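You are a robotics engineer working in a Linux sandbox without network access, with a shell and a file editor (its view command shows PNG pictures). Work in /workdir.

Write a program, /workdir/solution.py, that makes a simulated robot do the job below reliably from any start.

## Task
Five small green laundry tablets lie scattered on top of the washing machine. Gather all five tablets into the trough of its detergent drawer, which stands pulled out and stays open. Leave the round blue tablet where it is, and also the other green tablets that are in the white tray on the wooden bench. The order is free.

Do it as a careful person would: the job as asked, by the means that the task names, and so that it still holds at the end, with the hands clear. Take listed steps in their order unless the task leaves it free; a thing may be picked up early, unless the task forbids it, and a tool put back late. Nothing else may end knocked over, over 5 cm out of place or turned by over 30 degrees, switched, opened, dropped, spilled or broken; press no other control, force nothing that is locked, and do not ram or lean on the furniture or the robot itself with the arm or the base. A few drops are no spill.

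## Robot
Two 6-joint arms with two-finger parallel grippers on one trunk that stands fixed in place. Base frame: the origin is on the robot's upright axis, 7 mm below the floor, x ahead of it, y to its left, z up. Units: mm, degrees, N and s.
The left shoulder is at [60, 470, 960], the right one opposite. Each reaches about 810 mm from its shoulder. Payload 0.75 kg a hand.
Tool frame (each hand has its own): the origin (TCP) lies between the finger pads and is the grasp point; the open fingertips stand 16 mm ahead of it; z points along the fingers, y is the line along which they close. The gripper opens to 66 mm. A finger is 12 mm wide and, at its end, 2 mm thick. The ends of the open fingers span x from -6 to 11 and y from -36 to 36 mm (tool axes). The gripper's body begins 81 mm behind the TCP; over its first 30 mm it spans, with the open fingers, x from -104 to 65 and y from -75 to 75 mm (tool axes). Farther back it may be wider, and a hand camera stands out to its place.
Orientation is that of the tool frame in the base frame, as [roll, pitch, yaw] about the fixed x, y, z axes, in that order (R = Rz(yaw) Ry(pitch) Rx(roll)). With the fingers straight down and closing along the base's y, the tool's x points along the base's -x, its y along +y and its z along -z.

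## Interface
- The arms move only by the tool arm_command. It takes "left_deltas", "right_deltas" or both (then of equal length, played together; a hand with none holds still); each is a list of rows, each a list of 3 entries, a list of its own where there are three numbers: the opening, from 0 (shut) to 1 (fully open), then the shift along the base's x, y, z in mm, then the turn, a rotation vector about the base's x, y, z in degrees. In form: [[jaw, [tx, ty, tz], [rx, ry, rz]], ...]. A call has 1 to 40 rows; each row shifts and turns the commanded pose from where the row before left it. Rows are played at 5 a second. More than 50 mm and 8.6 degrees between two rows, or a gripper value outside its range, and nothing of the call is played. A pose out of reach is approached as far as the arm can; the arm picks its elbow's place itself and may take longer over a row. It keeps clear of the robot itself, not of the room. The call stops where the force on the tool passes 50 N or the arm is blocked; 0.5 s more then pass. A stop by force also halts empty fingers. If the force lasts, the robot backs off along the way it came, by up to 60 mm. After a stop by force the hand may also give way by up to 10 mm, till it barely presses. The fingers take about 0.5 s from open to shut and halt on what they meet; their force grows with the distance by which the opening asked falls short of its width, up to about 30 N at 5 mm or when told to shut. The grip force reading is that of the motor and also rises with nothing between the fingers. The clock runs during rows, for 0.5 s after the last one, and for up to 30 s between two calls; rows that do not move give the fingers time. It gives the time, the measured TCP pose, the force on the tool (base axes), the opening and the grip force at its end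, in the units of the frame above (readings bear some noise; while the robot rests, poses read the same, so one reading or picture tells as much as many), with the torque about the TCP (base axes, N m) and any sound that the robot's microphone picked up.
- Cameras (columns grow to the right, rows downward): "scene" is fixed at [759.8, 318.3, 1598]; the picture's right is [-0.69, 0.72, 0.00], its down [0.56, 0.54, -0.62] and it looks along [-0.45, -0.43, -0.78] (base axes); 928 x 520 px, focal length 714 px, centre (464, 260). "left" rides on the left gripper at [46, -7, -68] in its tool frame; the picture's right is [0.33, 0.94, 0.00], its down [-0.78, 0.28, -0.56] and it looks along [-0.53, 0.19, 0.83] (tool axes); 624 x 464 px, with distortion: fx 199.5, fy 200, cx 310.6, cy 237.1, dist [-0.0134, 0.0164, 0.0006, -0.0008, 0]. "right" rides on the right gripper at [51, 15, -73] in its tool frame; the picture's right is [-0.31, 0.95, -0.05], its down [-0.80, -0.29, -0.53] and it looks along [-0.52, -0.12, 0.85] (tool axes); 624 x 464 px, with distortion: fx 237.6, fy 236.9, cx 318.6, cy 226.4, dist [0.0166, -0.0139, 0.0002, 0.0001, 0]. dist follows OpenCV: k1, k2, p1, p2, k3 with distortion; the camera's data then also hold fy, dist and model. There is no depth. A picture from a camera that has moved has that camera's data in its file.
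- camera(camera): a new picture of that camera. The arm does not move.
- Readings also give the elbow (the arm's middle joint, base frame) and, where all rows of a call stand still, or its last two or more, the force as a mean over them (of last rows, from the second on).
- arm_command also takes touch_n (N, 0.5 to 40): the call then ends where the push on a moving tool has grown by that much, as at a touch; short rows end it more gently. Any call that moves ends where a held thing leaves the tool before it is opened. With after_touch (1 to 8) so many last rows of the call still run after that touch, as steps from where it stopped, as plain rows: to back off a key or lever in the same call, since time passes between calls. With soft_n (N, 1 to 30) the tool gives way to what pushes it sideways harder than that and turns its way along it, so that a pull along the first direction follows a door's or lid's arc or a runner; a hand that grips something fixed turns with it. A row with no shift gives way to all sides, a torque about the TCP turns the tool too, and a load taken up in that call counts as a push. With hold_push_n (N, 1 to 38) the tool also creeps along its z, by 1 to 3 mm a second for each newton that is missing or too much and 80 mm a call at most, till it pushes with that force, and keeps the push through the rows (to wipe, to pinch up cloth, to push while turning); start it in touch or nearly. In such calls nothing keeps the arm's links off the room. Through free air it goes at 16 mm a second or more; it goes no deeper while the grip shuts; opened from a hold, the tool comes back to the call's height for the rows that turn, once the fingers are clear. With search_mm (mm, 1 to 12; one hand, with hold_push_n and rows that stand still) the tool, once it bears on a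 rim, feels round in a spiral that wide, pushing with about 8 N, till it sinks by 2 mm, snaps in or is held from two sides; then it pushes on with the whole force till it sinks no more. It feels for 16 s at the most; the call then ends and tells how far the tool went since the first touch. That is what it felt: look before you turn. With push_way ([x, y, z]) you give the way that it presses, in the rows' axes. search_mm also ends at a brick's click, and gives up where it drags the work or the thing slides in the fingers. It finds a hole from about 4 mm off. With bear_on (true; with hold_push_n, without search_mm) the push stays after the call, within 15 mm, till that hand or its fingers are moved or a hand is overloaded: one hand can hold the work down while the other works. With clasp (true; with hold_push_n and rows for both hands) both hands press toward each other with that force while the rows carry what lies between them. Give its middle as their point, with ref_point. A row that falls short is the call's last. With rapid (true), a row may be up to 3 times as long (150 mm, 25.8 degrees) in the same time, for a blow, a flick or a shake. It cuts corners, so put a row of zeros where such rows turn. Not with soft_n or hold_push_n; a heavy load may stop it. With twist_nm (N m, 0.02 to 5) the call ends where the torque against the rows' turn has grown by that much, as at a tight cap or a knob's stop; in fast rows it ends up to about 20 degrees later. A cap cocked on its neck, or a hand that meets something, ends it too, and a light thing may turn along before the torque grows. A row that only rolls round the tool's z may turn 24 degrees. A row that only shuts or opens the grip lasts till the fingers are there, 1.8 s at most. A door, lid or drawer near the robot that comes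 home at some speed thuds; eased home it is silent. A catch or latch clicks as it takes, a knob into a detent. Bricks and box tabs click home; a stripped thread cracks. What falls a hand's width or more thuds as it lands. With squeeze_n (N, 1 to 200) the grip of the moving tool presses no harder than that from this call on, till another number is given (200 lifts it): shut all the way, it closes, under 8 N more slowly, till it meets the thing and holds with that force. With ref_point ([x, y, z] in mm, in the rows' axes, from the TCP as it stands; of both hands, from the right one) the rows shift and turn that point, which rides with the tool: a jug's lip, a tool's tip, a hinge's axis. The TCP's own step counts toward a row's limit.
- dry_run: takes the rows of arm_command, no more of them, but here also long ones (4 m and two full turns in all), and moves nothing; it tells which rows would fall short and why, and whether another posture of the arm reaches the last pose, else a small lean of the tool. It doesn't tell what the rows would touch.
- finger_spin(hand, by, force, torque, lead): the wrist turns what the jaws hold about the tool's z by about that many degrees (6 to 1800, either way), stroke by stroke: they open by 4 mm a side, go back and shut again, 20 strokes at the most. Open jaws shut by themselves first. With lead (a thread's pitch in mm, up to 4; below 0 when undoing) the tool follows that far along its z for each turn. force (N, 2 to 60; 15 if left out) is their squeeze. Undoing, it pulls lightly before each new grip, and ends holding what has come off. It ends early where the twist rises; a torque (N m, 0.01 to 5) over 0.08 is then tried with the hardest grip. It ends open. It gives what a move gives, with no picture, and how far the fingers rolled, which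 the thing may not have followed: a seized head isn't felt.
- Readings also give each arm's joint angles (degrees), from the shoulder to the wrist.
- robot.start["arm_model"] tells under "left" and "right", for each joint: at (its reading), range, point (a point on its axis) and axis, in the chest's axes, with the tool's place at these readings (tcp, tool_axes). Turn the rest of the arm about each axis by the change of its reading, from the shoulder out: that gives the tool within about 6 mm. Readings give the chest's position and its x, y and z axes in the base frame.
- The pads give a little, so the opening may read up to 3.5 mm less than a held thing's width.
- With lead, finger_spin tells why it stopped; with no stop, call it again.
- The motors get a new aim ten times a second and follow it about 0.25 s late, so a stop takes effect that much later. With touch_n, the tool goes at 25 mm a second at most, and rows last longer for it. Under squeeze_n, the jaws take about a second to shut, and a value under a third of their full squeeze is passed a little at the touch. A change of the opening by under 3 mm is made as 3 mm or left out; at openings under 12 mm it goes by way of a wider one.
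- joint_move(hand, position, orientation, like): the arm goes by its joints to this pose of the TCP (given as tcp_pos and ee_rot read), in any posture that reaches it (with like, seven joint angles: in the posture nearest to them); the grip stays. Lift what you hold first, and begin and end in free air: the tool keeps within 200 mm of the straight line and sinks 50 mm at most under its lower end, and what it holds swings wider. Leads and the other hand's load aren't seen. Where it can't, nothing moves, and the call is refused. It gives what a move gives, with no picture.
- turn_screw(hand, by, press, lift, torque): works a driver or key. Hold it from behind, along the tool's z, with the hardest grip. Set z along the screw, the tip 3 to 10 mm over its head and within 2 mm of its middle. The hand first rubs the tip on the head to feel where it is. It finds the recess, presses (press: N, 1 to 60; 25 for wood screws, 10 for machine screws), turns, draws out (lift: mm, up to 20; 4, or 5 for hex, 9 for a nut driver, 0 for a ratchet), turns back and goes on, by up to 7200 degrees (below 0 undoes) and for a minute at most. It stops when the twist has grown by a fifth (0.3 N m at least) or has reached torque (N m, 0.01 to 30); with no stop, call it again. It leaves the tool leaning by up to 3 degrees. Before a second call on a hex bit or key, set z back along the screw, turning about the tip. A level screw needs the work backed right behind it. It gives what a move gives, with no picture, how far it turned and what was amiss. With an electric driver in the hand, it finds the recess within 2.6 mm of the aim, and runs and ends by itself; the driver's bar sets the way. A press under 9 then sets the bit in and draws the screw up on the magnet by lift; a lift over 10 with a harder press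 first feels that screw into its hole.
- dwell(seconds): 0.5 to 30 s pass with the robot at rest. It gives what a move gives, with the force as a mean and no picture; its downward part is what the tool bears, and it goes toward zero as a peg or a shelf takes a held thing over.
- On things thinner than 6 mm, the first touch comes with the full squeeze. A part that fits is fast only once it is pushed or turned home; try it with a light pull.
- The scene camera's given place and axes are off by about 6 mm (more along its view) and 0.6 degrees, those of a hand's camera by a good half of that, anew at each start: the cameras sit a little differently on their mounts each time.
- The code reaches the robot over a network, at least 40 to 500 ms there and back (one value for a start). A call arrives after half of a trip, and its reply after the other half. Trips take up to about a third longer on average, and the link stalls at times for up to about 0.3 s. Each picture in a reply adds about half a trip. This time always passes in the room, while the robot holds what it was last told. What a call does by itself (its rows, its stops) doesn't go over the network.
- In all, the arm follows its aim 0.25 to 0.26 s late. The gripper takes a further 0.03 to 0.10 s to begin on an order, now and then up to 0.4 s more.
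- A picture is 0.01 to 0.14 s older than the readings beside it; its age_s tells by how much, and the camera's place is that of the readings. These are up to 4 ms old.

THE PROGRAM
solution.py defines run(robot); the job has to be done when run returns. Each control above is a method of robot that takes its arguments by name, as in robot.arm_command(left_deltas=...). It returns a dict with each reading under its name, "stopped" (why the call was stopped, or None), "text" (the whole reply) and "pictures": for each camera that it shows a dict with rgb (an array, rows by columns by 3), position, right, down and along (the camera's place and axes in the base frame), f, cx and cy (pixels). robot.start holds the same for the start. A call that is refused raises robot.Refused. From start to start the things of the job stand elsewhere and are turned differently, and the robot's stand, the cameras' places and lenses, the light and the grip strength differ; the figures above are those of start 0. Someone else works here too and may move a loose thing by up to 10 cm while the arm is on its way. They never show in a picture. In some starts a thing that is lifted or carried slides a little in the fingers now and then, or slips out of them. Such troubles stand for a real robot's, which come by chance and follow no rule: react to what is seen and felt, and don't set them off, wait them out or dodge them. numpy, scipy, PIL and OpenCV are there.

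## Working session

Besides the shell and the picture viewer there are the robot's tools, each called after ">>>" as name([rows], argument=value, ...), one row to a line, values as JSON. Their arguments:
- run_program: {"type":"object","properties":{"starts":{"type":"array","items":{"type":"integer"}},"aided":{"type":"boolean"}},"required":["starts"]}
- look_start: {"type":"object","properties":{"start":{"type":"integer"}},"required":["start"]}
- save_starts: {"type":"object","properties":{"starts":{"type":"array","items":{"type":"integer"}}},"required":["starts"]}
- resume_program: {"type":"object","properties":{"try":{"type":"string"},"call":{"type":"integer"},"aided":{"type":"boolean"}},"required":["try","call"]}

Start 0 reads:
clock: 0.0
left_tcp_pos: [260.8, 126.8, 1094.0]
left_ee_rot: [179.5, -0.4, 179.9]
left_wrist_force: [-0.3, 0.7, 0.6]
left_torque: [0.0, 0.01, 0.02]
left_gripper_width: 66.0
left_grip_force: 0.1
left_joint angles: [59.6, 8.6, 0.0, 72.6, 0.1, 99.6, 59.5]
left_elbow: [112.0, 381.0, 1247.9]
right_tcp_pos: [265.1, -118.4, 1090.5]
right_ee_rot: [-179.4, -0.2, -180.0]
right_wrist_force: [0.2, 0.1, -0.7]
right_torque: [0.0, -0.02, 0.01]
right_gripper_width: 66.0
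right_grip_force: 0.1
right_joint angles: [59.8, 10.5, 0.0, 70.7, -0.1, 99.5, 59.8]
right_elbow: [117.1, -371.9, 1244.1]
chest position: [0.1, -0.1, 960.1]
chest axes: [[1.0, 0.0, 0.0], [0.0, 1.0, 0.0], [0.0, 0.0, 1.0]]
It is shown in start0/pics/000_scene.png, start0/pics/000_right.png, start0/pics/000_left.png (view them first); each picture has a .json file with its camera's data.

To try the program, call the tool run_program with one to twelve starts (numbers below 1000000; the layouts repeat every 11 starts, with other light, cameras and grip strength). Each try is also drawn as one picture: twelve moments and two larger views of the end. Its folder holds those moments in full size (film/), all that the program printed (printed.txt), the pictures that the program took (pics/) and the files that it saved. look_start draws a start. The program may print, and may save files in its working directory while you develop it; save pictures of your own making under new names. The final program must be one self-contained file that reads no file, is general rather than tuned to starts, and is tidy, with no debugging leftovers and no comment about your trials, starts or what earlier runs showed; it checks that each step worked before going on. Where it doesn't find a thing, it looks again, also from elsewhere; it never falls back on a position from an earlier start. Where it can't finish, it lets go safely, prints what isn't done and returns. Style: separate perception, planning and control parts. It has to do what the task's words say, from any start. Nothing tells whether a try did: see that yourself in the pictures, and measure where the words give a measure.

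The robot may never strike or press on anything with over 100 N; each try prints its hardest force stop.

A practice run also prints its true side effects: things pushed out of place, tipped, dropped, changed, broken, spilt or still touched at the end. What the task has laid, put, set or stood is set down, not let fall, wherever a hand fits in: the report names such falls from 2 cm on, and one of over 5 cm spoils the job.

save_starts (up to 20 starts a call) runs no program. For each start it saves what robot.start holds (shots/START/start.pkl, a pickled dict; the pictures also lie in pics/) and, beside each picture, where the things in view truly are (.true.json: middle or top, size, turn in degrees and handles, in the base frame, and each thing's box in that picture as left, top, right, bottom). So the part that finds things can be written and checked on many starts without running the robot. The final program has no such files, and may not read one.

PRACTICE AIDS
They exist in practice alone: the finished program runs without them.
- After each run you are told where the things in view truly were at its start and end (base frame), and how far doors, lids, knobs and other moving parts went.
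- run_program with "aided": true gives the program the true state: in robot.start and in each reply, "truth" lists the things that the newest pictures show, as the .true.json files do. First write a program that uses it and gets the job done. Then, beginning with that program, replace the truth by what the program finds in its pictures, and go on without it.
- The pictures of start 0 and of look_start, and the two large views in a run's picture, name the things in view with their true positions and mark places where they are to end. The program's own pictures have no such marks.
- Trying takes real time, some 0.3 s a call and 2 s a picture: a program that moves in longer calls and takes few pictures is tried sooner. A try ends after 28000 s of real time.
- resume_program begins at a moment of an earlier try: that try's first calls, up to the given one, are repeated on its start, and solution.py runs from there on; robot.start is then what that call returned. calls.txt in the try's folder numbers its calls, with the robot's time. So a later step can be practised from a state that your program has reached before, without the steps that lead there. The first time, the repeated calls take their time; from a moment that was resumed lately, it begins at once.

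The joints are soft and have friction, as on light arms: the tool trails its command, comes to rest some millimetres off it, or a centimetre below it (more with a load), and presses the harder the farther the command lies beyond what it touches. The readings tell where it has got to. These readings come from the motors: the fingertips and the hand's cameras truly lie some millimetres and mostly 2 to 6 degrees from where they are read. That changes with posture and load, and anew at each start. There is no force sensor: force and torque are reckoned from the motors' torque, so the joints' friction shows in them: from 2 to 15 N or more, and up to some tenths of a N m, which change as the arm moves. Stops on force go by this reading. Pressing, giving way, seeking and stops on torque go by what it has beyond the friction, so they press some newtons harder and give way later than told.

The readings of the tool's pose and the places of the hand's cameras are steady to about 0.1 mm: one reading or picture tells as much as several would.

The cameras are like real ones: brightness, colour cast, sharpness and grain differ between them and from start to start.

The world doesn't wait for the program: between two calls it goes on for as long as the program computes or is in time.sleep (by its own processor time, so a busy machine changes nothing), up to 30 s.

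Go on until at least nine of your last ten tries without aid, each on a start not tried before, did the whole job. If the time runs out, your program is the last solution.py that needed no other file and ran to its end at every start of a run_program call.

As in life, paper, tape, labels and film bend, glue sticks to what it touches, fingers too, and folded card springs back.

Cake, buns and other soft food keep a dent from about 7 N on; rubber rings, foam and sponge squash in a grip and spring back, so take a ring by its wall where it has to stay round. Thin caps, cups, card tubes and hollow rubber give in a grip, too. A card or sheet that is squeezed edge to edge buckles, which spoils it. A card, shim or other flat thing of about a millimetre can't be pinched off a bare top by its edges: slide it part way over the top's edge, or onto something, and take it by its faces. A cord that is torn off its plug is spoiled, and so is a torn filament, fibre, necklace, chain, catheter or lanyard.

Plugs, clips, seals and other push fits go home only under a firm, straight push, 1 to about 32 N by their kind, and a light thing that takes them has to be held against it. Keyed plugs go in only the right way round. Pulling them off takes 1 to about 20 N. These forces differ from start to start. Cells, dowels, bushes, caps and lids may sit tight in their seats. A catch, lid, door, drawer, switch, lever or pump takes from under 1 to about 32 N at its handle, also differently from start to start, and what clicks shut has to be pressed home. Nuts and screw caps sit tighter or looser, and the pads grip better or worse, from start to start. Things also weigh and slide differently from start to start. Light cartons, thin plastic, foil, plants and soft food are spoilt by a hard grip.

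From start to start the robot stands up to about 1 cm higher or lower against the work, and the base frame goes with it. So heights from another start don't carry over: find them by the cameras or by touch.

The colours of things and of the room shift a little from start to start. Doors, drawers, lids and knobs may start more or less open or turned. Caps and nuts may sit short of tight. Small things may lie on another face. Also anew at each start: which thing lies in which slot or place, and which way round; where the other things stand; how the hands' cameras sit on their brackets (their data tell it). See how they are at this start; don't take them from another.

```bash
cd /workdir; ls -laR . | head -50; for f in start0/pics/*.json; do echo $f; cat $f; echo; done; nproc; python3 -V
```

```text
.:
total 16
drwxr-xr-x  4 agent agent 4096 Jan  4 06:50 .
drwxr-xr-x 22 root  root  4096 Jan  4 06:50 ..
drwxr-xr-x  2 agent agent 4096 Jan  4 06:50 pics
drwxr-xr-x  3 agent agent 4096 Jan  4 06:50 start0

./pics:
total 8
drwxr-xr-x 2 agent agent 4096 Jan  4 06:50 .
drwxr-xr-x 4 agent agent 4096 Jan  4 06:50 ..

./start0:
total 12
drwxr-xr-x 3 agent agent 4096 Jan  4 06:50 .
drwxr-xr-x 4 agent agent 4096 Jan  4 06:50 ..
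drwxr-xr-x 2 agent agent 4096 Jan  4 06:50 pics

./start0/pics:
total 1544
drwxr-xr-x 2 agent agent   4096 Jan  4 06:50 .
drwxr-xr-x 3 agent agent   4096 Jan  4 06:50 ..
-rw-r--r-- 1 agent agent    273 Jan  1  1970 000_left.json
-rw-r--r-- 1 agent agent 403404 Jan  1  1970 000_left.png
-rw-r--r-- 1 agent agent    273 Jan  1  1970 000_right.json
-rw-r--r-- 1 agent agent 401760 Jan  1  1970 000_right.png
-rw-r--r-- 1 agent agent    196 Jan  1  1970 000_scene.json
-rw-r--r-- 1 agent agent 748085 Jan  1  1970 000_scene.png
start0/pics/000_left.json
{"position": [216.8, 119.6, 1162.4], "right": [-0.332, 0.9432, 0.0103], "down": [0.7819, 0.269, 0.5623], "along": [0.5276, 0.1947, -0.8269], "f": 199.5, "cx": 310.6, "cy": 237.1, "fy": 200.0, "dist": [-0.0134, 0.0164, 0.0006, -0.0008, 0], "model": "radial", "age_s": 0.024}
start0/pics/000_right.json
{"position": [214.6, -103.2, 1162.1], "right": [0.3096, 0.95, 0.0418], "down": [0.7996, -0.284, 0.5291], "along": [0.5145, -0.1303, -0.8476], "f": 237.6, "cx": 318.6, "cy": 226.4, "fy": 236.9, "dist": [0.0166, -0.0139, 0.0002, 0.0001, 0], "model": "radial", "age_s": 0.042}
start0/pics/000_scene.json
{"position": [759.8, 318.3, 1598.0], "right": [-0.6945, 0.7195, 0.0], "down": [0.5629, 0.5434, -0.6228], "along": [-0.4481, -0.4325, -0.7824], "f": 714.3, "cx": 464.0, "cy": 260.0, "age_s": 0.032}
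2
Python 3.13.15
```

View /workdir/start0/pics/000_scene.png

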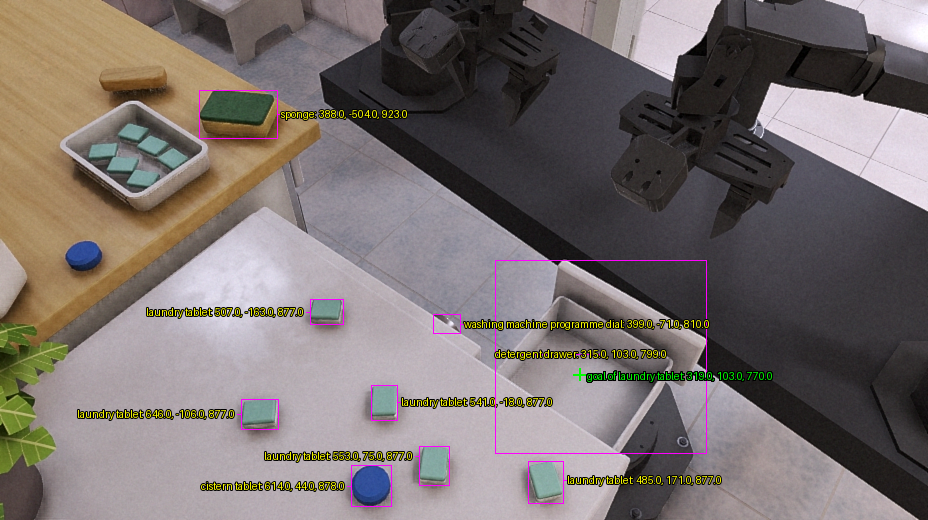

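View /workdir/start0/pics/000_right.png

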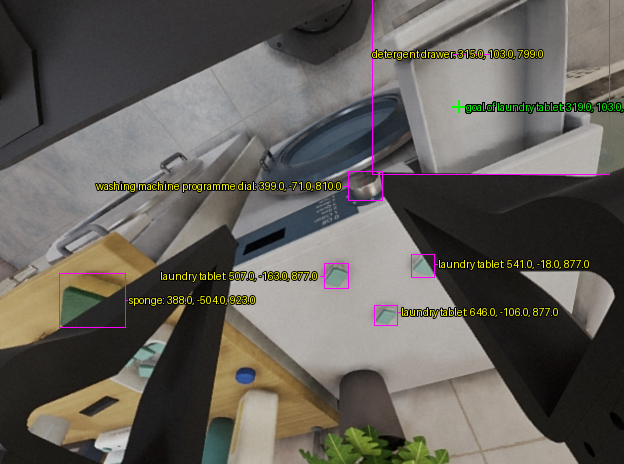

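View /workdir/start0/pics/000_left.png

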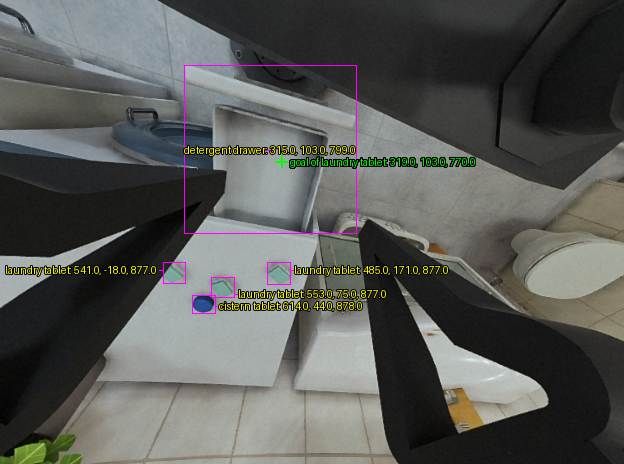

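>>> save_starts(starts=[0,1,2,3,4,5,6,7,8,9,10,11,12,13,14,15,16,17,18,19])

```text
shots/0: start.pkl, pics/000_scene.true.json, pics/000_right.true.json, pics/000_left.true.json
shots/1: start.pkl, pics/000_scene.true.json, pics/000_right.true.json, pics/000_left.true.json
shots/2: start.pkl, pics/000_scene.true.json, pics/000_right.true.json, pics/000_left.true.json
shots/3: start.pkl, pics/000_scene.true.json, pics/000_right.true.json, pics/000_left.true.json
shots/4: start.pkl, pics/000_scene.true.json, pics/000_right.true.json, pics/000_left.true.json
shots/5: start.pkl, pics/000_scene.true.json, pics/000_right.true.json, pics/000_left.true.json
shots/6: start.pkl, pics/000_scene.true.json, pics/000_right.true.json, pics/000_left.true.json
shots/7: start.pkl, pics/000_scene.true.json, pics/000_right.true.json, pics/000_left.true.json
shots/8: start.pkl, pics/000_scene.true.json, pics/000_right.true.json, pics/000_left.true.json
shots/9: start.pkl, pics/000_scene.true.json, pics/000_right.true.json, pics/000_left.true.json
shots/10: start.pkl, pics/000_scene.true.json, pics/000_right.true.json, pics/000_left.true.json
shots/11: start.pkl, pics/000_scene.true.json, pics/000_right.true.json, pics/000_left.true.json
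shots/12: start.pkl, pics/000_scene.true.json, pics/000_right.true.json, pics/000_left.true.json
shots/13: start.pkl, pics/000_scene.true.json, pics/000_right.true.json, pics/000_left.true.json
shots/14: start.pkl, pics/000_scene.true.json, pics/000_right.true.json, pics/000_left.true.json
shots/15: start.pkl, pics/000_scene.true.json, pics/000_right.true.json, pics/000_left.true.json
shots/16: start.pkl, pics/000_scene.true.json, pics/000_right.true.json, pics/000_left.true.json
shots/17: start.pkl, pics/000_scene.true.json, pics/000_right.true.json, pics/000_left.true.json
shots/18: start.pkl, pics/000_scene.true.json, pics/000_right.true.json, pics/000_left.true.json
shots/19: start.pkl, pics/000_scene.true.json, pics/000_right.true.json, pics/000_left.true.json
```

```bash
cd /workdir; ls -R shots | head -40
```

```text
shots:
0
1
10
11
12
13
14
15
16
17
18
19
2
3
4
5
6
7
8
9

shots/0:
pics
start.pkl

shots/0/pics:
000_left.json
000_left.png
000_left.true.json
000_right.json
000_right.png
000_right.true.json
000_scene.json
000_scene.png
000_scene.true.json

shots/1:
pics
start.pkl
```

```bash
cd /workdir; cat shots/0/pics/000_scene.true.json; echo; python3 -c "
import pickle,pprint
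s=pickle.load(open('shots/0/start.pkl','rb'))
for k,v in s.items():
    if k=='pictures':
        for c,p in v.items(): print(c,{a:(b if a!='rgb' else b.shape) for a,b in p.items()})
    else: print(k,':',v)
"
python3 -c "
import cv2,numpy as np
ims=[cv2.imread(f'shots/{i}/pics/000_scene.png') for i in range(12)]
print([i.shape for i in ims])
for i,im in enumerate(ims): cv2.putText(im,str(i),(10,40),0,1.3,(0,0,255),3)
for k in range(2):
  cv2.imwrite(f'/tmp/m{k}.png',np.vstack([np.hstack([cv2.resize(i,(928,520)) for i in ims[6*k+2*r:6*k+2*r+2]]) for r in range(3)]))
"
```

```text
{"time_s": 0.0, "things": [{"name": "laundry tablet", "centre": [485.0, 171.0, 877.0], "size": [36.0, 28.0, 17.0], "yaw": 57.0, "tilt": 0, "foot_top_z": [869.0, 886.0], "box": [528, 461, 563, 503]}, {"name": "inside of the detergent drawer", "top": [319.0, 103.0, 770.0], "size": [140.0, 130.0], "yaw": -83.0}, {"name": "laundry tablet", "centre": [553.0, 75.0, 877.0], "size": [36.0, 28.0, 17.0], "yaw": 39.0, "tilt": 0, "foot_top_z": [869.0, 886.0], "box": [419, 446, 449, 485]}, {"name": "laundry tablet", "centre": [541.0, -18.0, 877.0], "size": [36.0, 28.0, 17.0], "yaw": 46.0, "tilt": 0, "foot_top_z": [869.0, 886.0], "box": [371, 385, 397, 420]}, {"name": "laundry tablet", "centre": [507.0, -163.0, 877.0], "size": [36.0, 28.0, 17.0], "yaw": 132.0, "tilt": 0, "foot_top_z": [869.0, 886.0], "box": [310, 299, 343, 324]}, {"name": "laundry tablet", "centre": [646.0, -106.0, 877.0], "size": [36.0, 28.0, 17.0], "yaw": -40.0, "tilt": 0, "foot_top_z": [869.0, 886.0], "box": [241, 399, 278, 429]}, {"name": "detergent drawer", "centre": [315.0, 103.0, 799.0], "handles": [[208.0, 91.0, 771.0]], "moves": "slides", "axis": [-0.99, -0.11, 0.0], "now": 178.1, "shut_open": [0.0, 200.0], "box": [495, 260, 706, 453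]}, {"name": "washing machine programme dial", "centre": [399.0, -71.0, 810.0], "handles": [[397.0, -72.0, 810.0]], "moves": "turns", "axis": [0.99, 0.11, 0.0], "pivot": [410.0, -70.0, 810.0], "now": 0.0, "shut_open": [0.0, 250.0], "box": [433, 314, 460, 333]}, {"name": "cistern tablet", "centre": [614.0, 44.0, 878.0], "size": [40.0, 40.0, 18.0], "yaw": -83.0, "tilt": 0, "foot_top_z": [869.0, 887.0], "box": [351, 465, 391, 506]}, {"name": "sponge", "centre": [388.0, -504.0, 923.0], "corners": [[438.0, -522.0, 910.0], [385.0, -450.0, 910.0], [337.0, -485.0, 910.0], [390.0, -558.0, 936.0]], "top_z": 939.0, "box": [199, 90, 277, 138]}]}
stopped : None
text : clock: 0.0
left_tcp_pos: [260.8, 126.8, 1094.0]
left_ee_rot: [179.5, -0.4, 179.9]
left_wrist_force: [-0.3, 0.7, 0.6]
left_torque: [0.0, 0.01, 0.02]
left_gripper_width: 66.0
left_grip_force: 0.1
left_joint angles: [59.6, 8.6, 0.0, 72.6, 0.1, 99.6, 59.5]
left_elbow: [112.0, 381.0, 1247.9]
right_tcp_pos: [265.1, -118.4, 1090.5]
right_ee_rot: [-179.4, -0.2, -180.0]
right_wrist_force: [0.2, 0.1, -0.7]
right_torque: [0.0, -0.02, 0.01]
right_gripper_width: 66.0
right_grip_force: 0.1
right_joint angles: [59.8, 10.5, 0.0, 70.7, -0.1, 99.5, 59.8]
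right_elbow: [117.1, -371.9, 1244.1]
chest position: [0.1, -0.1, 960.1]
chest axes: [[1.0, 0.0, 0.0], [0.0, 1.0, 0.0], [0.0, 0.0, 1.0]]
clock : 0.0
left_tcp_pos : [260.8, 126.8, 1094.0]
left_ee_rot : [179.5, -0.4, 179.9]
left_wrist_force : [-0.3, 0.7, 0.6]
left_torque : [0.0, 0.01, 0.02]
left_gripper_width : 66.0
left_grip_force : 0.1
left_joint angles : [59.6, 8.6, 0.0, 72.6, 0.1, 99.6, 59.5]
left_elbow : [112.0, 381.0, 1247.9]
right_tcp_pos : [265.1, -118.4, 1090.5]
right_ee_rot : [-179.4, -0.2, -180.0]
right_wrist_force : [0.2, 0.1, -0.7]
right_torque : [0.0, -0.02, 0.01]
right_gripper_width : 66.0
right_grip_force : 0.1
right_joint angles : [59.8, 10.5, 0.0, 70.7, -0.1, 99.5, 59.8]
right_elbow : [117.1, -371.9, 1244.1]
chest position : [0.1, -0.1, 960.1]
chest axes : [[1.0, 0.0, 0.0], [0.0, 1.0, 0.0], [0.0, 0.0, 1.0]]
scene {'position': array([ 759.8,  318.3, 1598. ]), 'right': array([-0.6945,  0.7195,  0.    ]), 'down': array([ 0.5629,  0.5434, -0.6228]), 'along': array([-0.4481, -0.4325, -0.7824]), 'f': 714.3, 'cx': 464.0, 'cy': 260.0, 'age_s': 0.032, 'rgb': (520, 928, 3)}
right {'position': array([ 214.6, -103.2, 1162.1]), 'right': array([0.3096, 0.95  , 0.0418]), 'down': array([ 0.7996, -0.284 ,  0.5291]), 'along': array([ 0.5145, -0.1303, -0.8476]), 'f': 237.6, 'cx': 318.6, 'cy': 226.4, 'fy': 236.9, 'dist': array([ 0.0166, -0.0139,  0.0002,  0.0001,  0.    ]), 'model': 'radial', 'age_s': 0.042, 'rgb': (464, 624, 3)}
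left {'position': array([ 216.8,  119.6, 1162.4]), 'right': array([-0.332 ,  0.9432,  0.0103]), 'down': array([0.7819, 0.269 , 0.5623]), 'along': array([ 0.5276,  0.1947, -0.8269]), 'f': 199.5, 'cx': 310.6, 'cy': 237.1, 'fy': 200.0, 'dist': array([-0.0134,  0.0164,  0.0006, -0.0008,  0.    ]), 'model': 'radial', 'age_s': 0.024, 'rgb': (464, 624, 3)}
arm_model : {'left': {'at': [59.59, 8.59, 0.0, 72.57, 0.15, 99.56, 59.5], 'range': [[-175.0, 175.0], [-104.0, 70.0], [0.0, 0.0], [2.0, 178.0], [-175.0, 175.0], [-105.0, 126.0], [-175.0, 175.0]], 'point': [[60.0, 470.0, -48.1], [60.0, 470.0, 0.0], [60.0, 470.0, 0.0], [112.5, 380.6, 287.7], [212.5, 210.2, 318.5], [262.5, 124.9, 333.9], [261.6, 125.9, 229.1]], 'axis': [[0.0, 0.0, -1.0], [0.8624, 0.5062, 0.0], [0.0, 0.0, 0.0], [0.8624, 0.5062, 0.0], [-0.5002, 0.8522, -0.1538], [0.8626, 0.5059, -0.0026], [0.0085, -0.0095, 0.9999]], 'slides': [False, False, False, False, False, False, False], 'tcp': [260.9, 126.8, 134.1], 'tool_axes': [[-1.0, 0.0012, 0.0077], [0.0013, 1.0, 0.0094], [-0.0077, 0.0095, -0.9999]]}, 'right': {'at': [59.78, 10.46, 0.0, 70.73, -0.06, 99.47, 59.77], 'range': [[-175.0, 175.0], [-104.0, 70.0], [0.0, 0.0], [2.0, 178.0], [-175.0, 175.0], [-105.0, 126.0], [-175.0, 175.0]], 'point': [[60.0, -470.0, -48.0], [60.0, -470.0, 0.0], [60.0, -470.0, 0.0], [116.9, -372.3, 284.2], [216.3, -201.5, 314.8], [266.1, -116.1, 330.1], [265.5, -117.3, 225.4]], 'axis': [[0.0, 0.0, 1.0], [-0.8641, 0.5032, 0.0], [0.0, 0.0, 0.0], [-0.8641, 0.5032, 0.0], [0.4973, 0.854, 0.1531], [-0.8641, 0.5034, -0.001], [-0.005, -0.0105, -0.9999]], 'slides': [False, False, False, False, False, False, False], 'tcp': [265.1, -118.3, 130.4], 'tool_axes': [[-1.0, 0.0007, 0.0042], [0.0006, 0.9999, -0.0105], [-0.0042, -0.0105, -0.9999]]}}
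[(520, 928, 3), (520, 928, 3), (520, 928, 3), (520, 928, 3), (520, 928, 3), (520, 928, 3), (520, 928, 3), (520, 928, 3), (520, 928, 3), (520, 928, 3), (520, 928, 3), (520, 928, 3)]
```

View /tmp/m0.png

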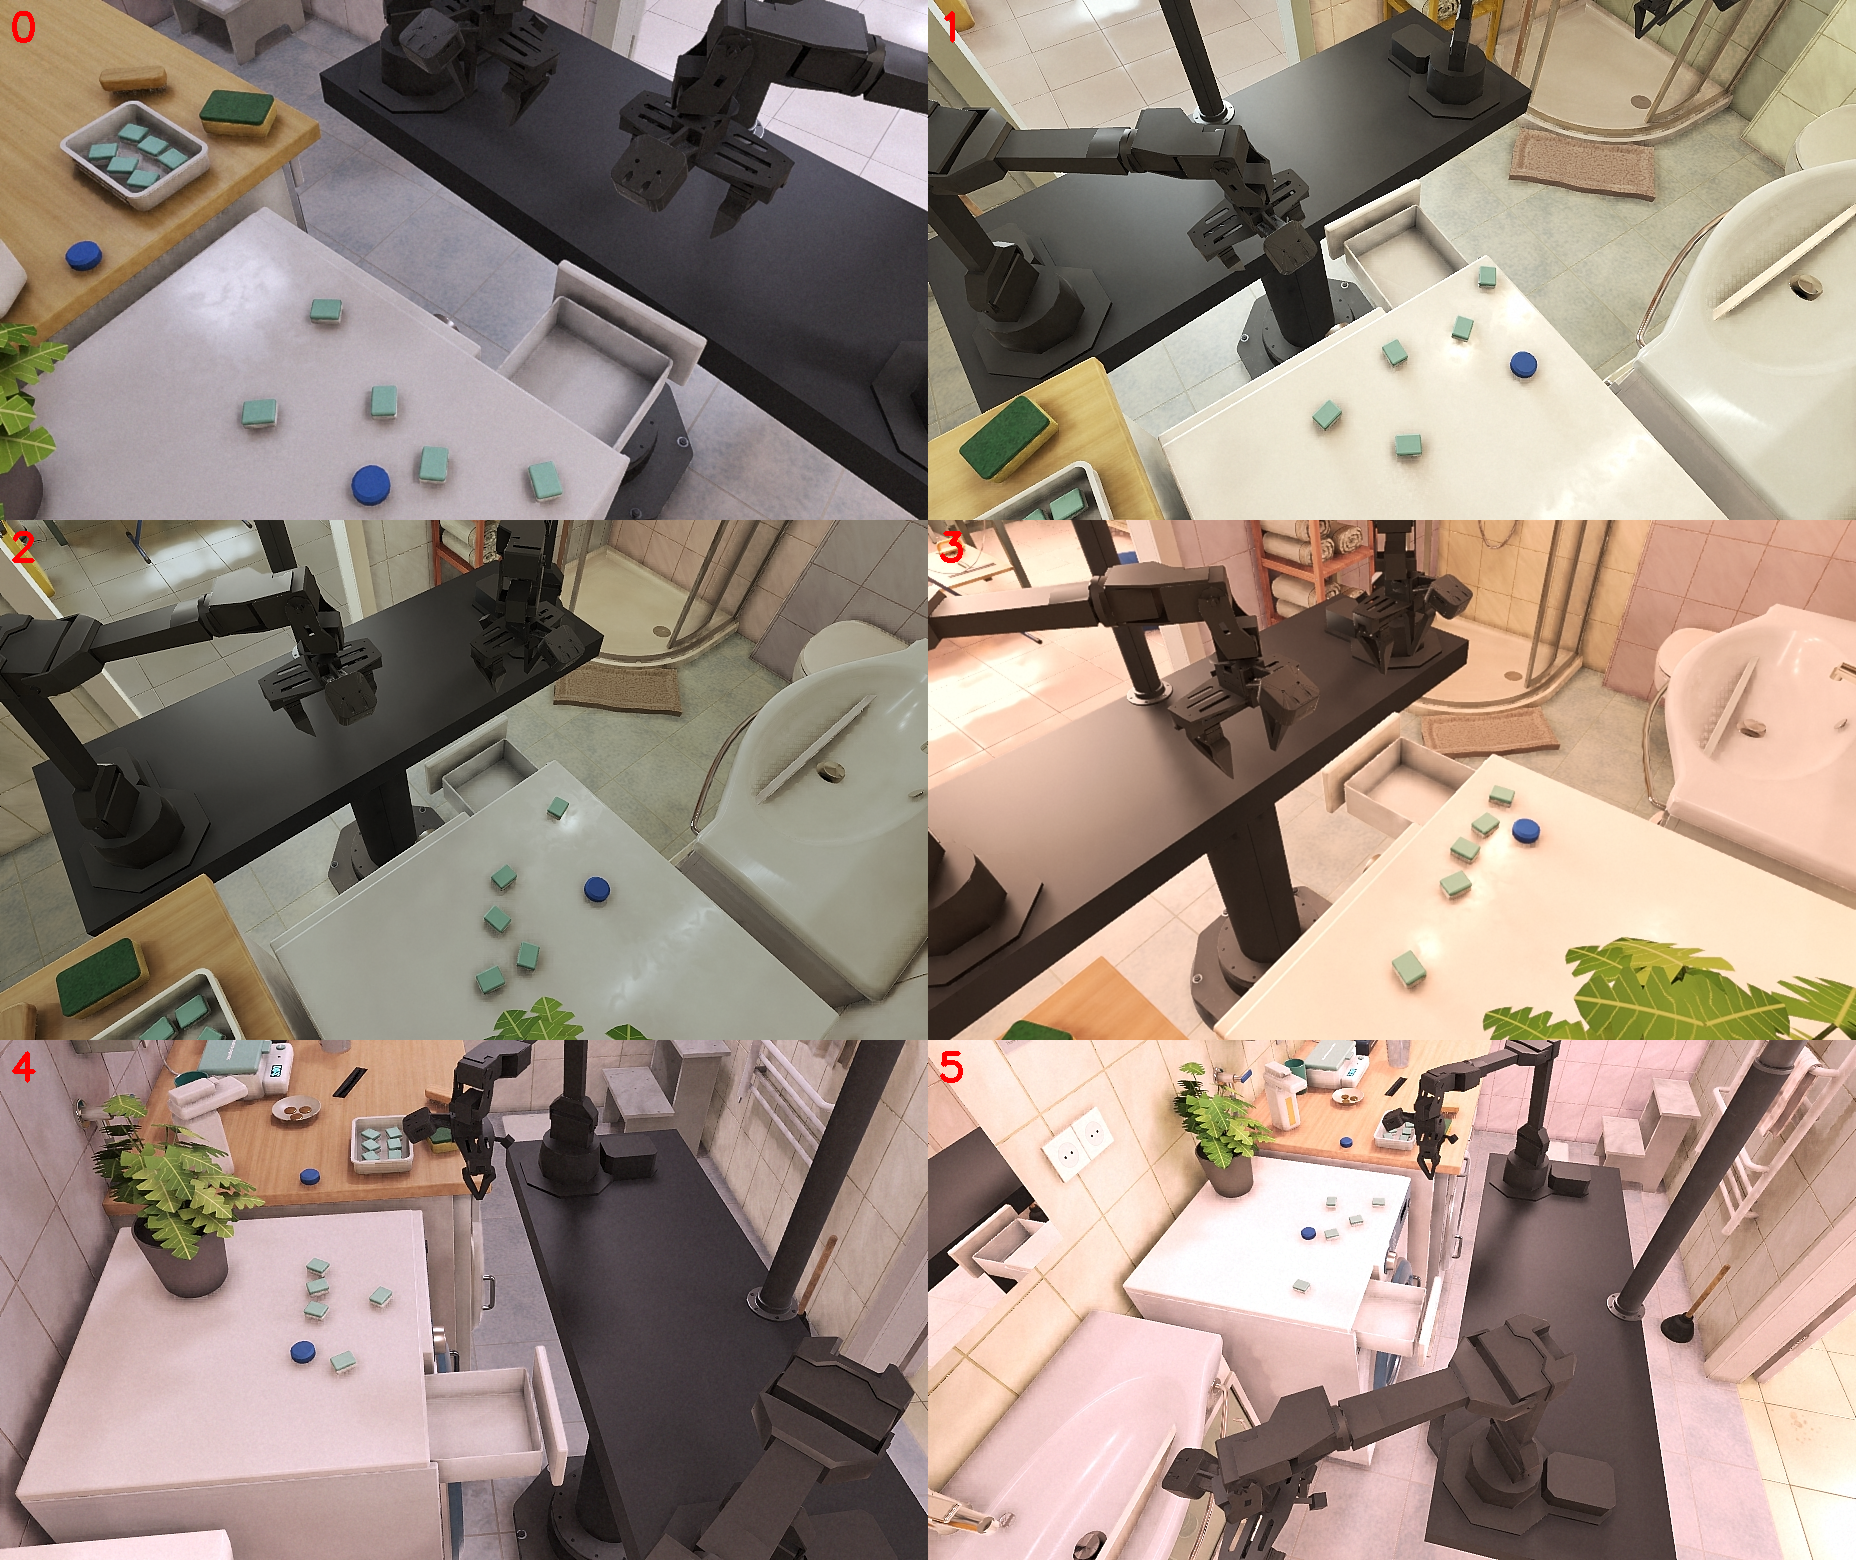

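View /tmp/m1.png

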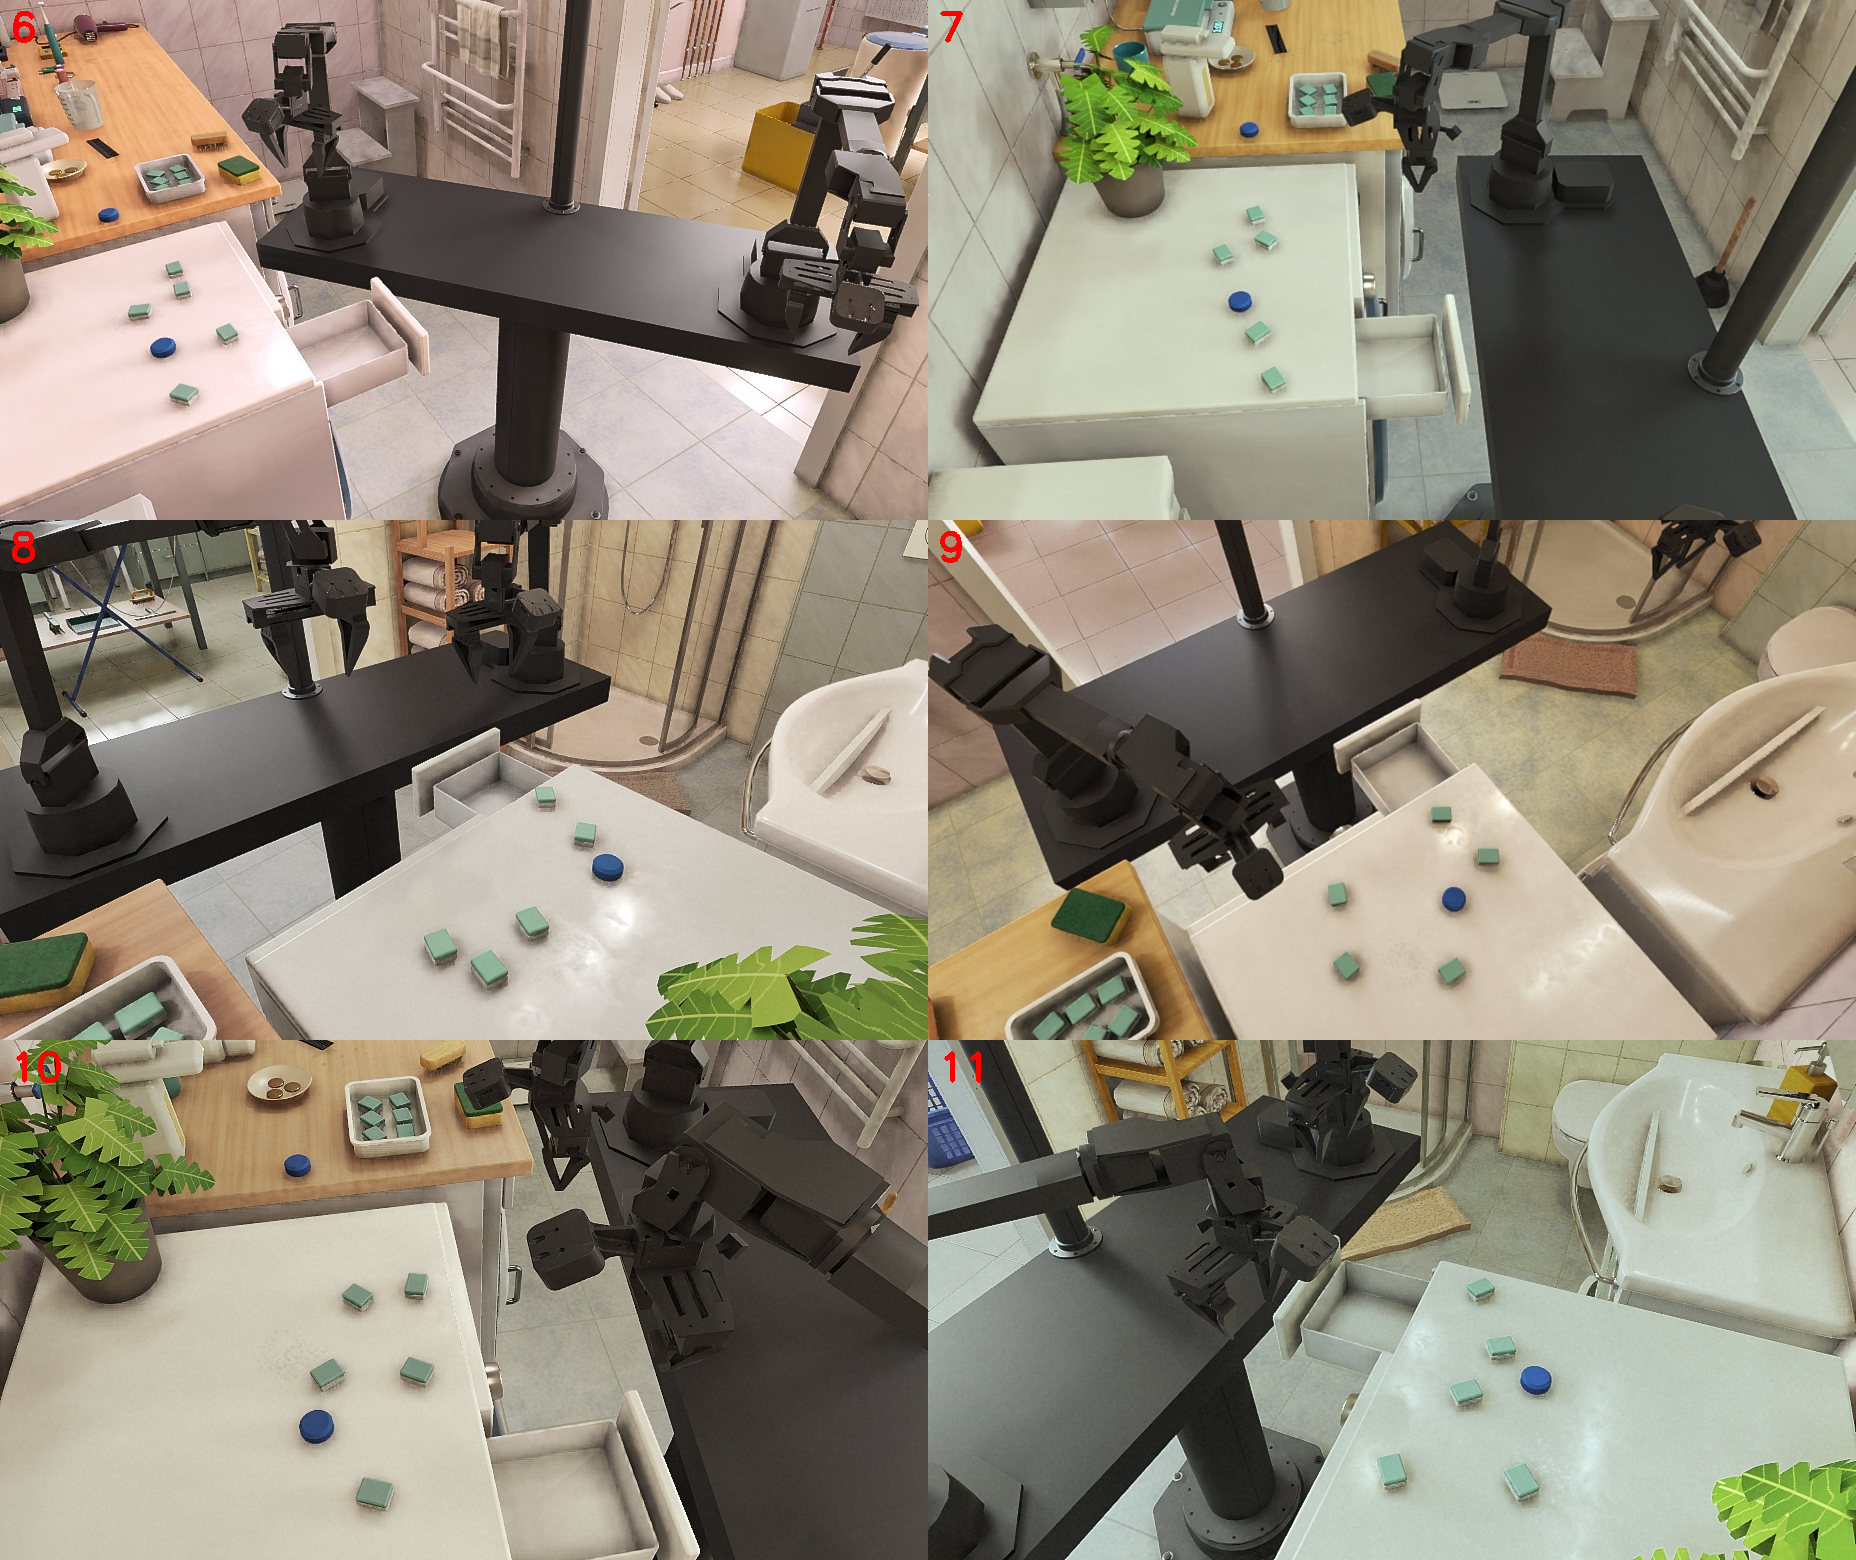

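```bash
cd /workdir; cat > tab.py <<'E'
import json,pickle,sys,numpy as np
np.set_printoptions(precision=2,suppress=True,linewidth=200)
for i in map(int,sys.argv[1:]):
    s=pickle.load(open(f'shots/{i}/start.pkl','rb'))
    T={}
    for c in ['scene','left','right']:
        for t in json.load(open(f'shots/{i}/pics/000_{c}.true.json'))['things']:
            T[(t['name'],tuple(t.get('centre',t.get('top'))))]=t
    p=s['pictures']
    print('==',i,'L',s['left_tcp_pos'],s['left_ee_rot'],'R',s['right_tcp_pos'],s['right_ee_rot'],'cam',p['scene']['position'],p['scene']['f'],p['left']['f'],p['right']['f'])
    print('   tabs',[(*map(int,t['centre']),int(t['yaw'])) for t in T.values() if t['name']=='laundry tablet'], {tuple(t['size']) for t in T.values() if t['name']=='laundry tablet'})
    for t in T.values():
        if t['name']=='inside of the detergent drawer': print('   in',t['top'],t['size'],t['yaw'],end='')
    for t in T.values():
        if t['name']=='detergent drawer': print('   dr',t['centre'],t['now'],t['handles'],end='')
        elif t['name']=='cistern tablet': print('   blue',t['centre'],end='')
        elif t['name'] not in('laundry tablet','inside of the detergent drawer','sponge'): print('  ',t['name'][-6:],t.get('centre'),end='')
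    print()
E
python3 tab.py $(seq 0 19)
```

```text
== 0 L [260.8, 126.8, 1094.0] [179.5, -0.4, 179.9] R [265.1, -118.4, 1090.5] [-179.4, -0.2, -180.0] cam [ 759.8  318.3 1598. ] 714.3 199.5 237.6
   tabs [(485, 171, 877, 57), (553, 75, 877, 39), (541, -18, 877, 46), (507, -163, 877, 132), (646, -106, 877, -40)] {(36.0, 28.0, 17.0)}
   in [319.0, 103.0, 770.0] [140.0, 130.0] -83.0   dr [315.0, 103.0, 799.0] 178.1 [[208.0, 91.0, 771.0]]   e dial [399.0, -71.0, 810.0]   blue [614.0, 44.0, 878.0]
== 1 L [335.2, 708.7, 1037.7] [-178.8, -1.5, 180.0] R [322.3, -147.6, 1050.8] [-179.6, -0.3, -179.9] cam [ 754.2 -278.5 1671.5] 546.1 262.7 243.0
   tabs [(485, 150, 877, -45), (529, 51, 877, -58), (493, -59, 877, 171), (506, -197, 877, -82), (614, -133, 877, 54), (409, -521, 919, -95), (405, -566, 919, -86)] {(36.0, 28.0, 17.0)}
   in [328.0, 94.0, 770.0] [140.0, 130.0] -95.0   e dial [388.0, -94.0, 809.0]   button [371.0, -368.0, 796.0]   dr [324.0, 95.0, 798.0] 195.7 [[217.0, 106.0, 770.0]]   blue [632.0, 82.0, 877.0]
== 2 L [320.2, 152.6, 1068.0] [179.3, -0.5, 180.0] R [260.0, -129.3, 1105.8] [-179.2, -0.4, -179.9] cam [ 741.2 -274.3 1632.8] 487.2 217.6 328.2
   tabs [(481, 144, 871, -71), (571, -74, 871, 10), (642, -73, 871, -54), (523, -20, 871, 91), (633, -139, 871, 76), (428, -486, 913, -89)] {(36.0, 28.0, 17.0)}
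   in [346.0, 118.0, 764.0] [140.0, 130.0] -89.0   dr [342.0, 119.0, 792.0] 133.9 [[234.0, 118.0, 764.0]]   e dial [363.0, -63.0, 803.0]   blue [631.0, 87.0, 871.0]   button [374.0, -337.0, 790.0]
== 3 L [316.0, 161.0, 1040.7] [179.4, -0.5, -180.0] R [325.6, -138.8, 1039.9] [-179.3, -0.5, 180.0] cam [ 776.4 -418.4 1457.8] 545.8 264.7 218.7
   tabs [(536, 92, 868, 81), (539, 33, 868, 4), (563, -25, 868, 67), (588, -159, 868, -19), (523, 160, 868, -165), (562, -453, 910, -61)] {(36.0, 28.0, 17.0)}
   in [349.0, 144.0, 761.0] [140.0, 130.0] -88.0   dr [345.0, 144.0, 789.0] 194.0 [[237.0, 140.0, 761.0]]   e dial [432.0, -35.0, 800.0]   blue [588.0, 120.0, 868.0]   d tray [539.0, -499.0, 915.0]
== 4 L [342.6, 700.5, 1065.7] [-178.7, -1.6, -180.0] R [316.1, -159.2, 1048.4] [-179.4, -0.5, -179.9] cam [ 462.2  828.2 1760.9] 714.3 234.0 244.3
   tabs [(565, 65, 876, -158), (610, -59, 876, 151), (608, -173, 876, -35), (608, -118, 876, 16), (497, -78, 876, -127), (445, -450, 918, -92), (495, -452, 918, -65), (443, -495, 918, -83), (493, -497, 918, -56)] {(36.0, 28.0, 17.0)}
   in [341.0, 160.0, 769.0] [140.0, 130.0] -92.0   e dial [401.0, -24.0, 808.0]   button [398.0, -299.0, 795.0]   d tray [468.0, -496.0, 923.0]   blue [631.0, 33.0, 876.0]   dr [336.0, 161.0, 797.0] 187.0 [[229.0, 166.0, 769.0]]
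== 5 L [350.9, 691.8, 1084.0] [-178.8, -1.6, -180.0] R [316.0, -161.0, 1050.0] [-179.4, -0.4, 180.0] cam [ 177.6  815.5 1718.4] 460.0 231.0 219.3
   tabs [(568, 142, 877, 170), (553, -52, 877, 32), (505, -120, 877, -149), (463, -210, 877, -169), (595, -182, 877, 103), (449, -478, 919, -90), (499, -478, 919, -63), (448, -523, 919, -81), (498, -523, 919, -54)] {(36.0, 28.0, 17.0)}
   in [350.0, 128.0, 770.0] [140.0, 130.0] -90.0   e dial [390.0, -54.0, 809.0]   button [397.0, -329.0, 796.0]   blue [616.0, -43.0, 877.0]   dr [346.0, 128.0, 798.0] 159.3 [[238.0, 130.0, 770.0]]   d tray [473.0, -523.0, 924.0]
== 6 L [395.2, 469.8, 1036.0] [179.9, -0.7, -179.9] R [305.8, -357.6, 1123.9] [-179.9, -0.6, -179.9] cam [1171.3  234.9 1597.7] 653.0 229.0 231.1
   tabs [(630, -421, 862, 90), (484, -447, 862, -121), (403, -608, 862, 46), (351, -669, 862, -130), (484, -637, 862, 120)] {(36.0, 28.0, 17.0)}
   in [370.0, -267.0, 755.0] [140.0, 130.0] -128.0   e dial [317.0, -458.0, 795.0]   dr [367.0, -264.0, 784.0] 195.1 [[283.0, -197.0, 756.0]]   blue [550.0, -529.0, 863.0]
== 7 L [385.8, 632.3, 1039.5] [-179.0, -2.0, -179.9] R [294.0, -198.1, 1112.0] [-179.6, -0.4, -179.9] cam [ 344.   698.  1807.2] 714.3 224.9 206.1
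   tabs [(518, 39, 879, 125), (554, -56, 879, -136), (566, -281, 879, -34), (594, -352, 879, -66), (641, -243, 879, 122)] {(36.0, 28.0, 17.0)}
   in [319.0, -45.0, 772.0] [140.0, 130.0] -86.0   e dial [372.0, -224.0, 811.0]   dr [315.0, -45.0, 800.0] 160.5 [[207.0, -51.0, 772.0]]   blue [593.0, -127.0, 879.0]   topper [705.0, 606.0, 776.0]   button [398.0, -497.0, 798.0]
== 8 L [340.6, 98.6, 1041.9] [179.3, -0.4, 179.9] R [313.2, -165.4, 1101.2] [-179.4, -0.5, -180.0] cam [ 953.8 -426.7 1386.5] 571.4 216.6 249.5
   tabs [(462, 104, 870, -36), (563, 84, 870, -54), (597, -193, 870, -14), (636, -88, 870, 165), (655, -169, 870, -6), (520, -478, 912, -84), (570, -472, 912, -57)] {(36.0, 28.0, 17.0)}
   in [340.0, 111.0, 763.0] [140.0, 130.0] -84.0   dr [335.0, 111.0, 791.0] 171.5 [[228.0, 100.0, 763.0]]   e dial [412.0, -64.0, 802.0]   blue [627.0, 57.0, 870.0]   button [451.0, -335.0, 789.0]
== 9 L [358.6, 677.5, 1034.3] [-178.9, -1.7, 180.0] R [414.7, -281.7, 1047.4] [-179.6, -0.6, -179.9] cam [ 759.2 -283.6 1740.4] 524.3 220.8 202.1
   tabs [(587, 47, 874, 54), (476, 29, 874, 56), (493, -204, 874, -24), (599, -254, 874, 5), (700, -123, 874, 86), (440, -553, 916, -91), (490, -554, 916, -64), (439, -598, 916, -82), (489, -599, 916, -55)] {(36.0, 28.0, 17.0)}
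   in [331.0, 53.0, 767.0] [140.0, 130.0] -91.0   button [389.0, -404.0, 794.0]   e dial [384.0, -130.0, 807.0]   blue [615.0, -511.0, 913.0]   d tray [464.0, -599.0, 921.0]   blue [612.0, -49.0, 875.0]
== 10 L [299.8, 190.0, 1113.7] [179.4, -0.4, 180.0] R [326.6, -136.7, 1044.1] [-179.5, -0.3, 179.9] cam [ 487.1  540.  1586. ] 689.0 230.6 233.0
   tabs [(512, 48, 871, -27), (564, 207, 871, -18), (509, -97, 871, 78), (590, -82, 871, -39), (624, 43, 871, -147), (515, -392, 913, -85), (565, -387, 913, -58), (519, -436, 913, -76), (569, -432, 913, -49), (524, -481, 913, -67)] {(36.0, 28.0, 17.0)}
   in [334.0, 199.0, 764.0] [140.0, 130.0] -85.0   e dial [414.0, 24.0, 804.0]   button [449.0, -248.0, 790.0]   dr [330.0, 199.0, 792.0] 182.1 [[223.0, 190.0, 764.0]]   d tray [544.0, -434.0, 918.0]
== 11 L [259.9, 128.6, 1089.2] [179.5, -0.4, 179.9] R [322.4, -146.9, 1051.1] [-179.4, -0.4, 180.0] cam [ 683.9 -490.3 1534.6] 622.6 238.8 235.8
   tabs [(485, 171, 877, 57), (553, 75, 877, 39), (541, -18, 877, 46), (507, -163, 877, 132), (646, -107, 877, -40)] {(36.0, 28.0, 17.0)}
   in [319.0, 103.0, 770.0] [140.0, 130.0] -83.0   e dial [399.0, -72.0, 810.0]   dr [315.0, 103.0, 799.0] 178.1 [[208.0, 91.0, 771.0]]   button [439.0, -343.0, 797.0]   blue [614.0, 44.0, 878.0]
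== 12 L [336.0, 112.5, 1048.7] [179.2, -0.6, -180.0] R [331.9, -122.8, 1050.4] [-179.5, -0.3, -180.0] cam [ 714.7 -341.3 1597.9] 537.6 199.6 251.9
   tabs [(485, 150, 877, -45), (529, 51, 877, -58), (493, -59, 877, 171), (506, -197, 877, -82), (614, -133, 877, 54), (409, -521, 919, -95), (459, -526, 919, -68)] {(36.0, 28.0, 17.0)}
   in [328.0, 94.0, 770.0] [140.0, 130.0] -95.0   dr [324.0, 95.0, 798.0] 195.7 [[217.0, 106.0, 770.0]]   e dial [388.0, -94.0, 809.0]   blue [632.0, 82.0, 877.0]   button [371.0, -368.0, 796.0]
== 13 L [276.2, 90.8, 1067.9] [179.2, -0.4, 179.9] R [333.8, -119.0, 1043.1] [-179.3, -0.5, -180.0] cam [ 516.5  665.4 1427.6] 700.0 193.6 223.9
   tabs [(481, 144, 871, -71), (571, -74, 871, 10), (642, -73, 871, -54), (523, -20, 871, 91), (633, -139, 871, 76), (428, -486, 913, -89), (478, -485, 913, -62), (429, -531, 913, -80)] {(36.0, 28.0, 17.0)}
   in [346.0, 118.0, 764.0] [140.0, 130.0] -89.0   e dial [363.0, -63.0, 803.0]   dr [342.0, 119.0, 792.0] 133.9 [[234.0, 118.0, 764.0]]   button [374.0, -337.0, 790.0]   blue [631.0, 87.0, 871.0]   blue [603.0, -439.0, 909.0]   d tray [454.0, -531.0, 918.0]
== 14 L [323.5, 145.4, 1040.6] [179.4, -0.5, 180.0] R [334.2, -118.4, 1039.7] [-179.3, -0.4, 180.0] cam [ 658.9 -348.8 1581.7] 531.9 226.8 282.5
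   tabs [(536, 92, 868, 81), (539, 33, 868, 4), (563, -25, 868, 67), (589, -159, 868, -19), (523, 160, 868, -165)] {(36.0, 28.0, 17.0)}
   in [349.0, 144.0, 761.0] [140.0, 130.0] -88.0   dr [345.0, 144.0, 789.0] 194.0 [[237.0, 140.0, 761.0]]   e dial [432.0, -35.0, 800.0]   blue [588.0, 120.0, 868.0]   button [453.0, -308.0, 787.0]
== 15 L [341.7, 700.3, 1037.9] [-178.7, -1.6, -180.0] R [355.8, -220.6, 1048.8] [-179.5, -0.6, -180.0] cam [ 609.9 1035.2 1456.5] 698.1 196.8 223.0
   tabs [(565, 65, 876, -158), (610, -59, 876, 151), (608, -173, 876, -35), (608, -118, 876, 16), (497, -78, 876, -127), (445, -450, 918, -92), (443, -495, 918, -83), (493, -497, 918, -56), (441, -540, 918, -74), (491, -542, 918, -47)] {(36.0, 28.0, 17.0)}
   in [341.0, 160.0, 769.0] [140.0, 130.0] -92.0   button [398.0, -299.0, 795.0]   e dial [401.0, -24.0, 808.0]   d tray [468.0, -496.0, 923.0]   blue [622.0, -412.0, 914.0]
== 16 L [349.4, 690.8, 1037.3] [-178.8, -1.6, -180.0] R [313.5, -165.4, 1049.8] [-179.3, -0.4, 180.0] cam [ 444.9  974.4 1580. ] 714.3 212.0 286.6
   tabs [(568, 142, 877, 170), (553, -52, 877, 32), (505, -120, 877, -149), (463, -210, 877, -169), (595, -182, 877, 103), (449, -478, 919, -90), (499, -478, 919, -63), (448, -523, 919, -81), (498, -523, 919, -54)] {(36.0, 28.0, 17.0)}
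   in [350.0, 128.0, 770.0] [140.0, 130.0] -90.0   e dial [390.0, -54.0, 809.0]   button [397.0, -329.0, 796.0]   blue [616.0, -43.0, 877.0]   dr [346.0, 128.0, 798.0] 159.3 [[238.0, 130.0, 770.0]]   d tray [473.0, -523.0, 924.0]
== 17 L [290.5, -1.1, 1032.9] [179.1, -0.4, 179.9] R [317.7, -472.8, 1152.2] [179.9, -0.6, -179.7] cam [ 814.5  -97.3 1600.1] 714.3 202.6 224.8
   tabs [(630, -420, 862, 90), (484, -447, 862, -121), (404, -607, 862, 46), (351, -669, 862, -130), (484, -637, 862, 120)] {(36.0, 28.0, 17.0)}
   in [371.0, -267.0, 755.0] [140.0, 130.0] -128.0   e dial [317.0, -457.0, 795.0]   dr [367.0, -264.0, 784.0] 195.1 [[283.0, -197.0, 756.0]]   blue [550.0, -529.0, 863.0]
== 18 L [385.8, 632.5, 1039.2] [-179.0, -2.0, -179.9] R [403.6, -376.6, 1092.2] [-179.9, -0.6, -180.0] cam [ 916.6 -541.4 1502. ] 544.1 234.0 264.5
   tabs [(518, 39, 879, 125), (554, -56, 879, -136), (566, -281, 879, -34), (594, -352, 879, -66), (641, -243, 879, 122), (460, -642, 921, -86), (510, -639, 921, -59), (463, -687, 921, -77), (513, -684, 921, -50), (466, -732, 921, -68)] {(36.0, 28.0, 17.0)}
   button [398.0, -497.0, 798.0]   e dial [372.0, -224.0, 811.0]   blue [632.0, -586.0, 917.0]   d tray [488.0, -686.0, 926.0]   blue [593.0, -127.0, 879.0]
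== 19 L [320.9, 150.8, 1042.8] [179.4, -0.4, -180.0] R [310.9, -169.9, 1117.0] [-179.4, -0.5, -180.0] cam [ 732.1 -388.8 1605.9] 510.0 208.6 249.5
   tabs [(462, 104, 870, -36), (563, 84, 870, -54), (597, -193, 870, -14), (636, -88, 870, 165), (655, -169, 870, -6), (520, -478, 912, -84)] {(36.0, 28.0, 17.0)}
   in [340.0, 111.0, 763.0] [140.0, 130.0] -84.0   dr [335.0, 111.0, 791.0] 171.5 [[228.0, 100.0, 763.0]]   e dial [412.0, -64.0, 802.0]   blue [627.0, 57.0, 870.0]   button [451.0, -335.0, 789.0]
```

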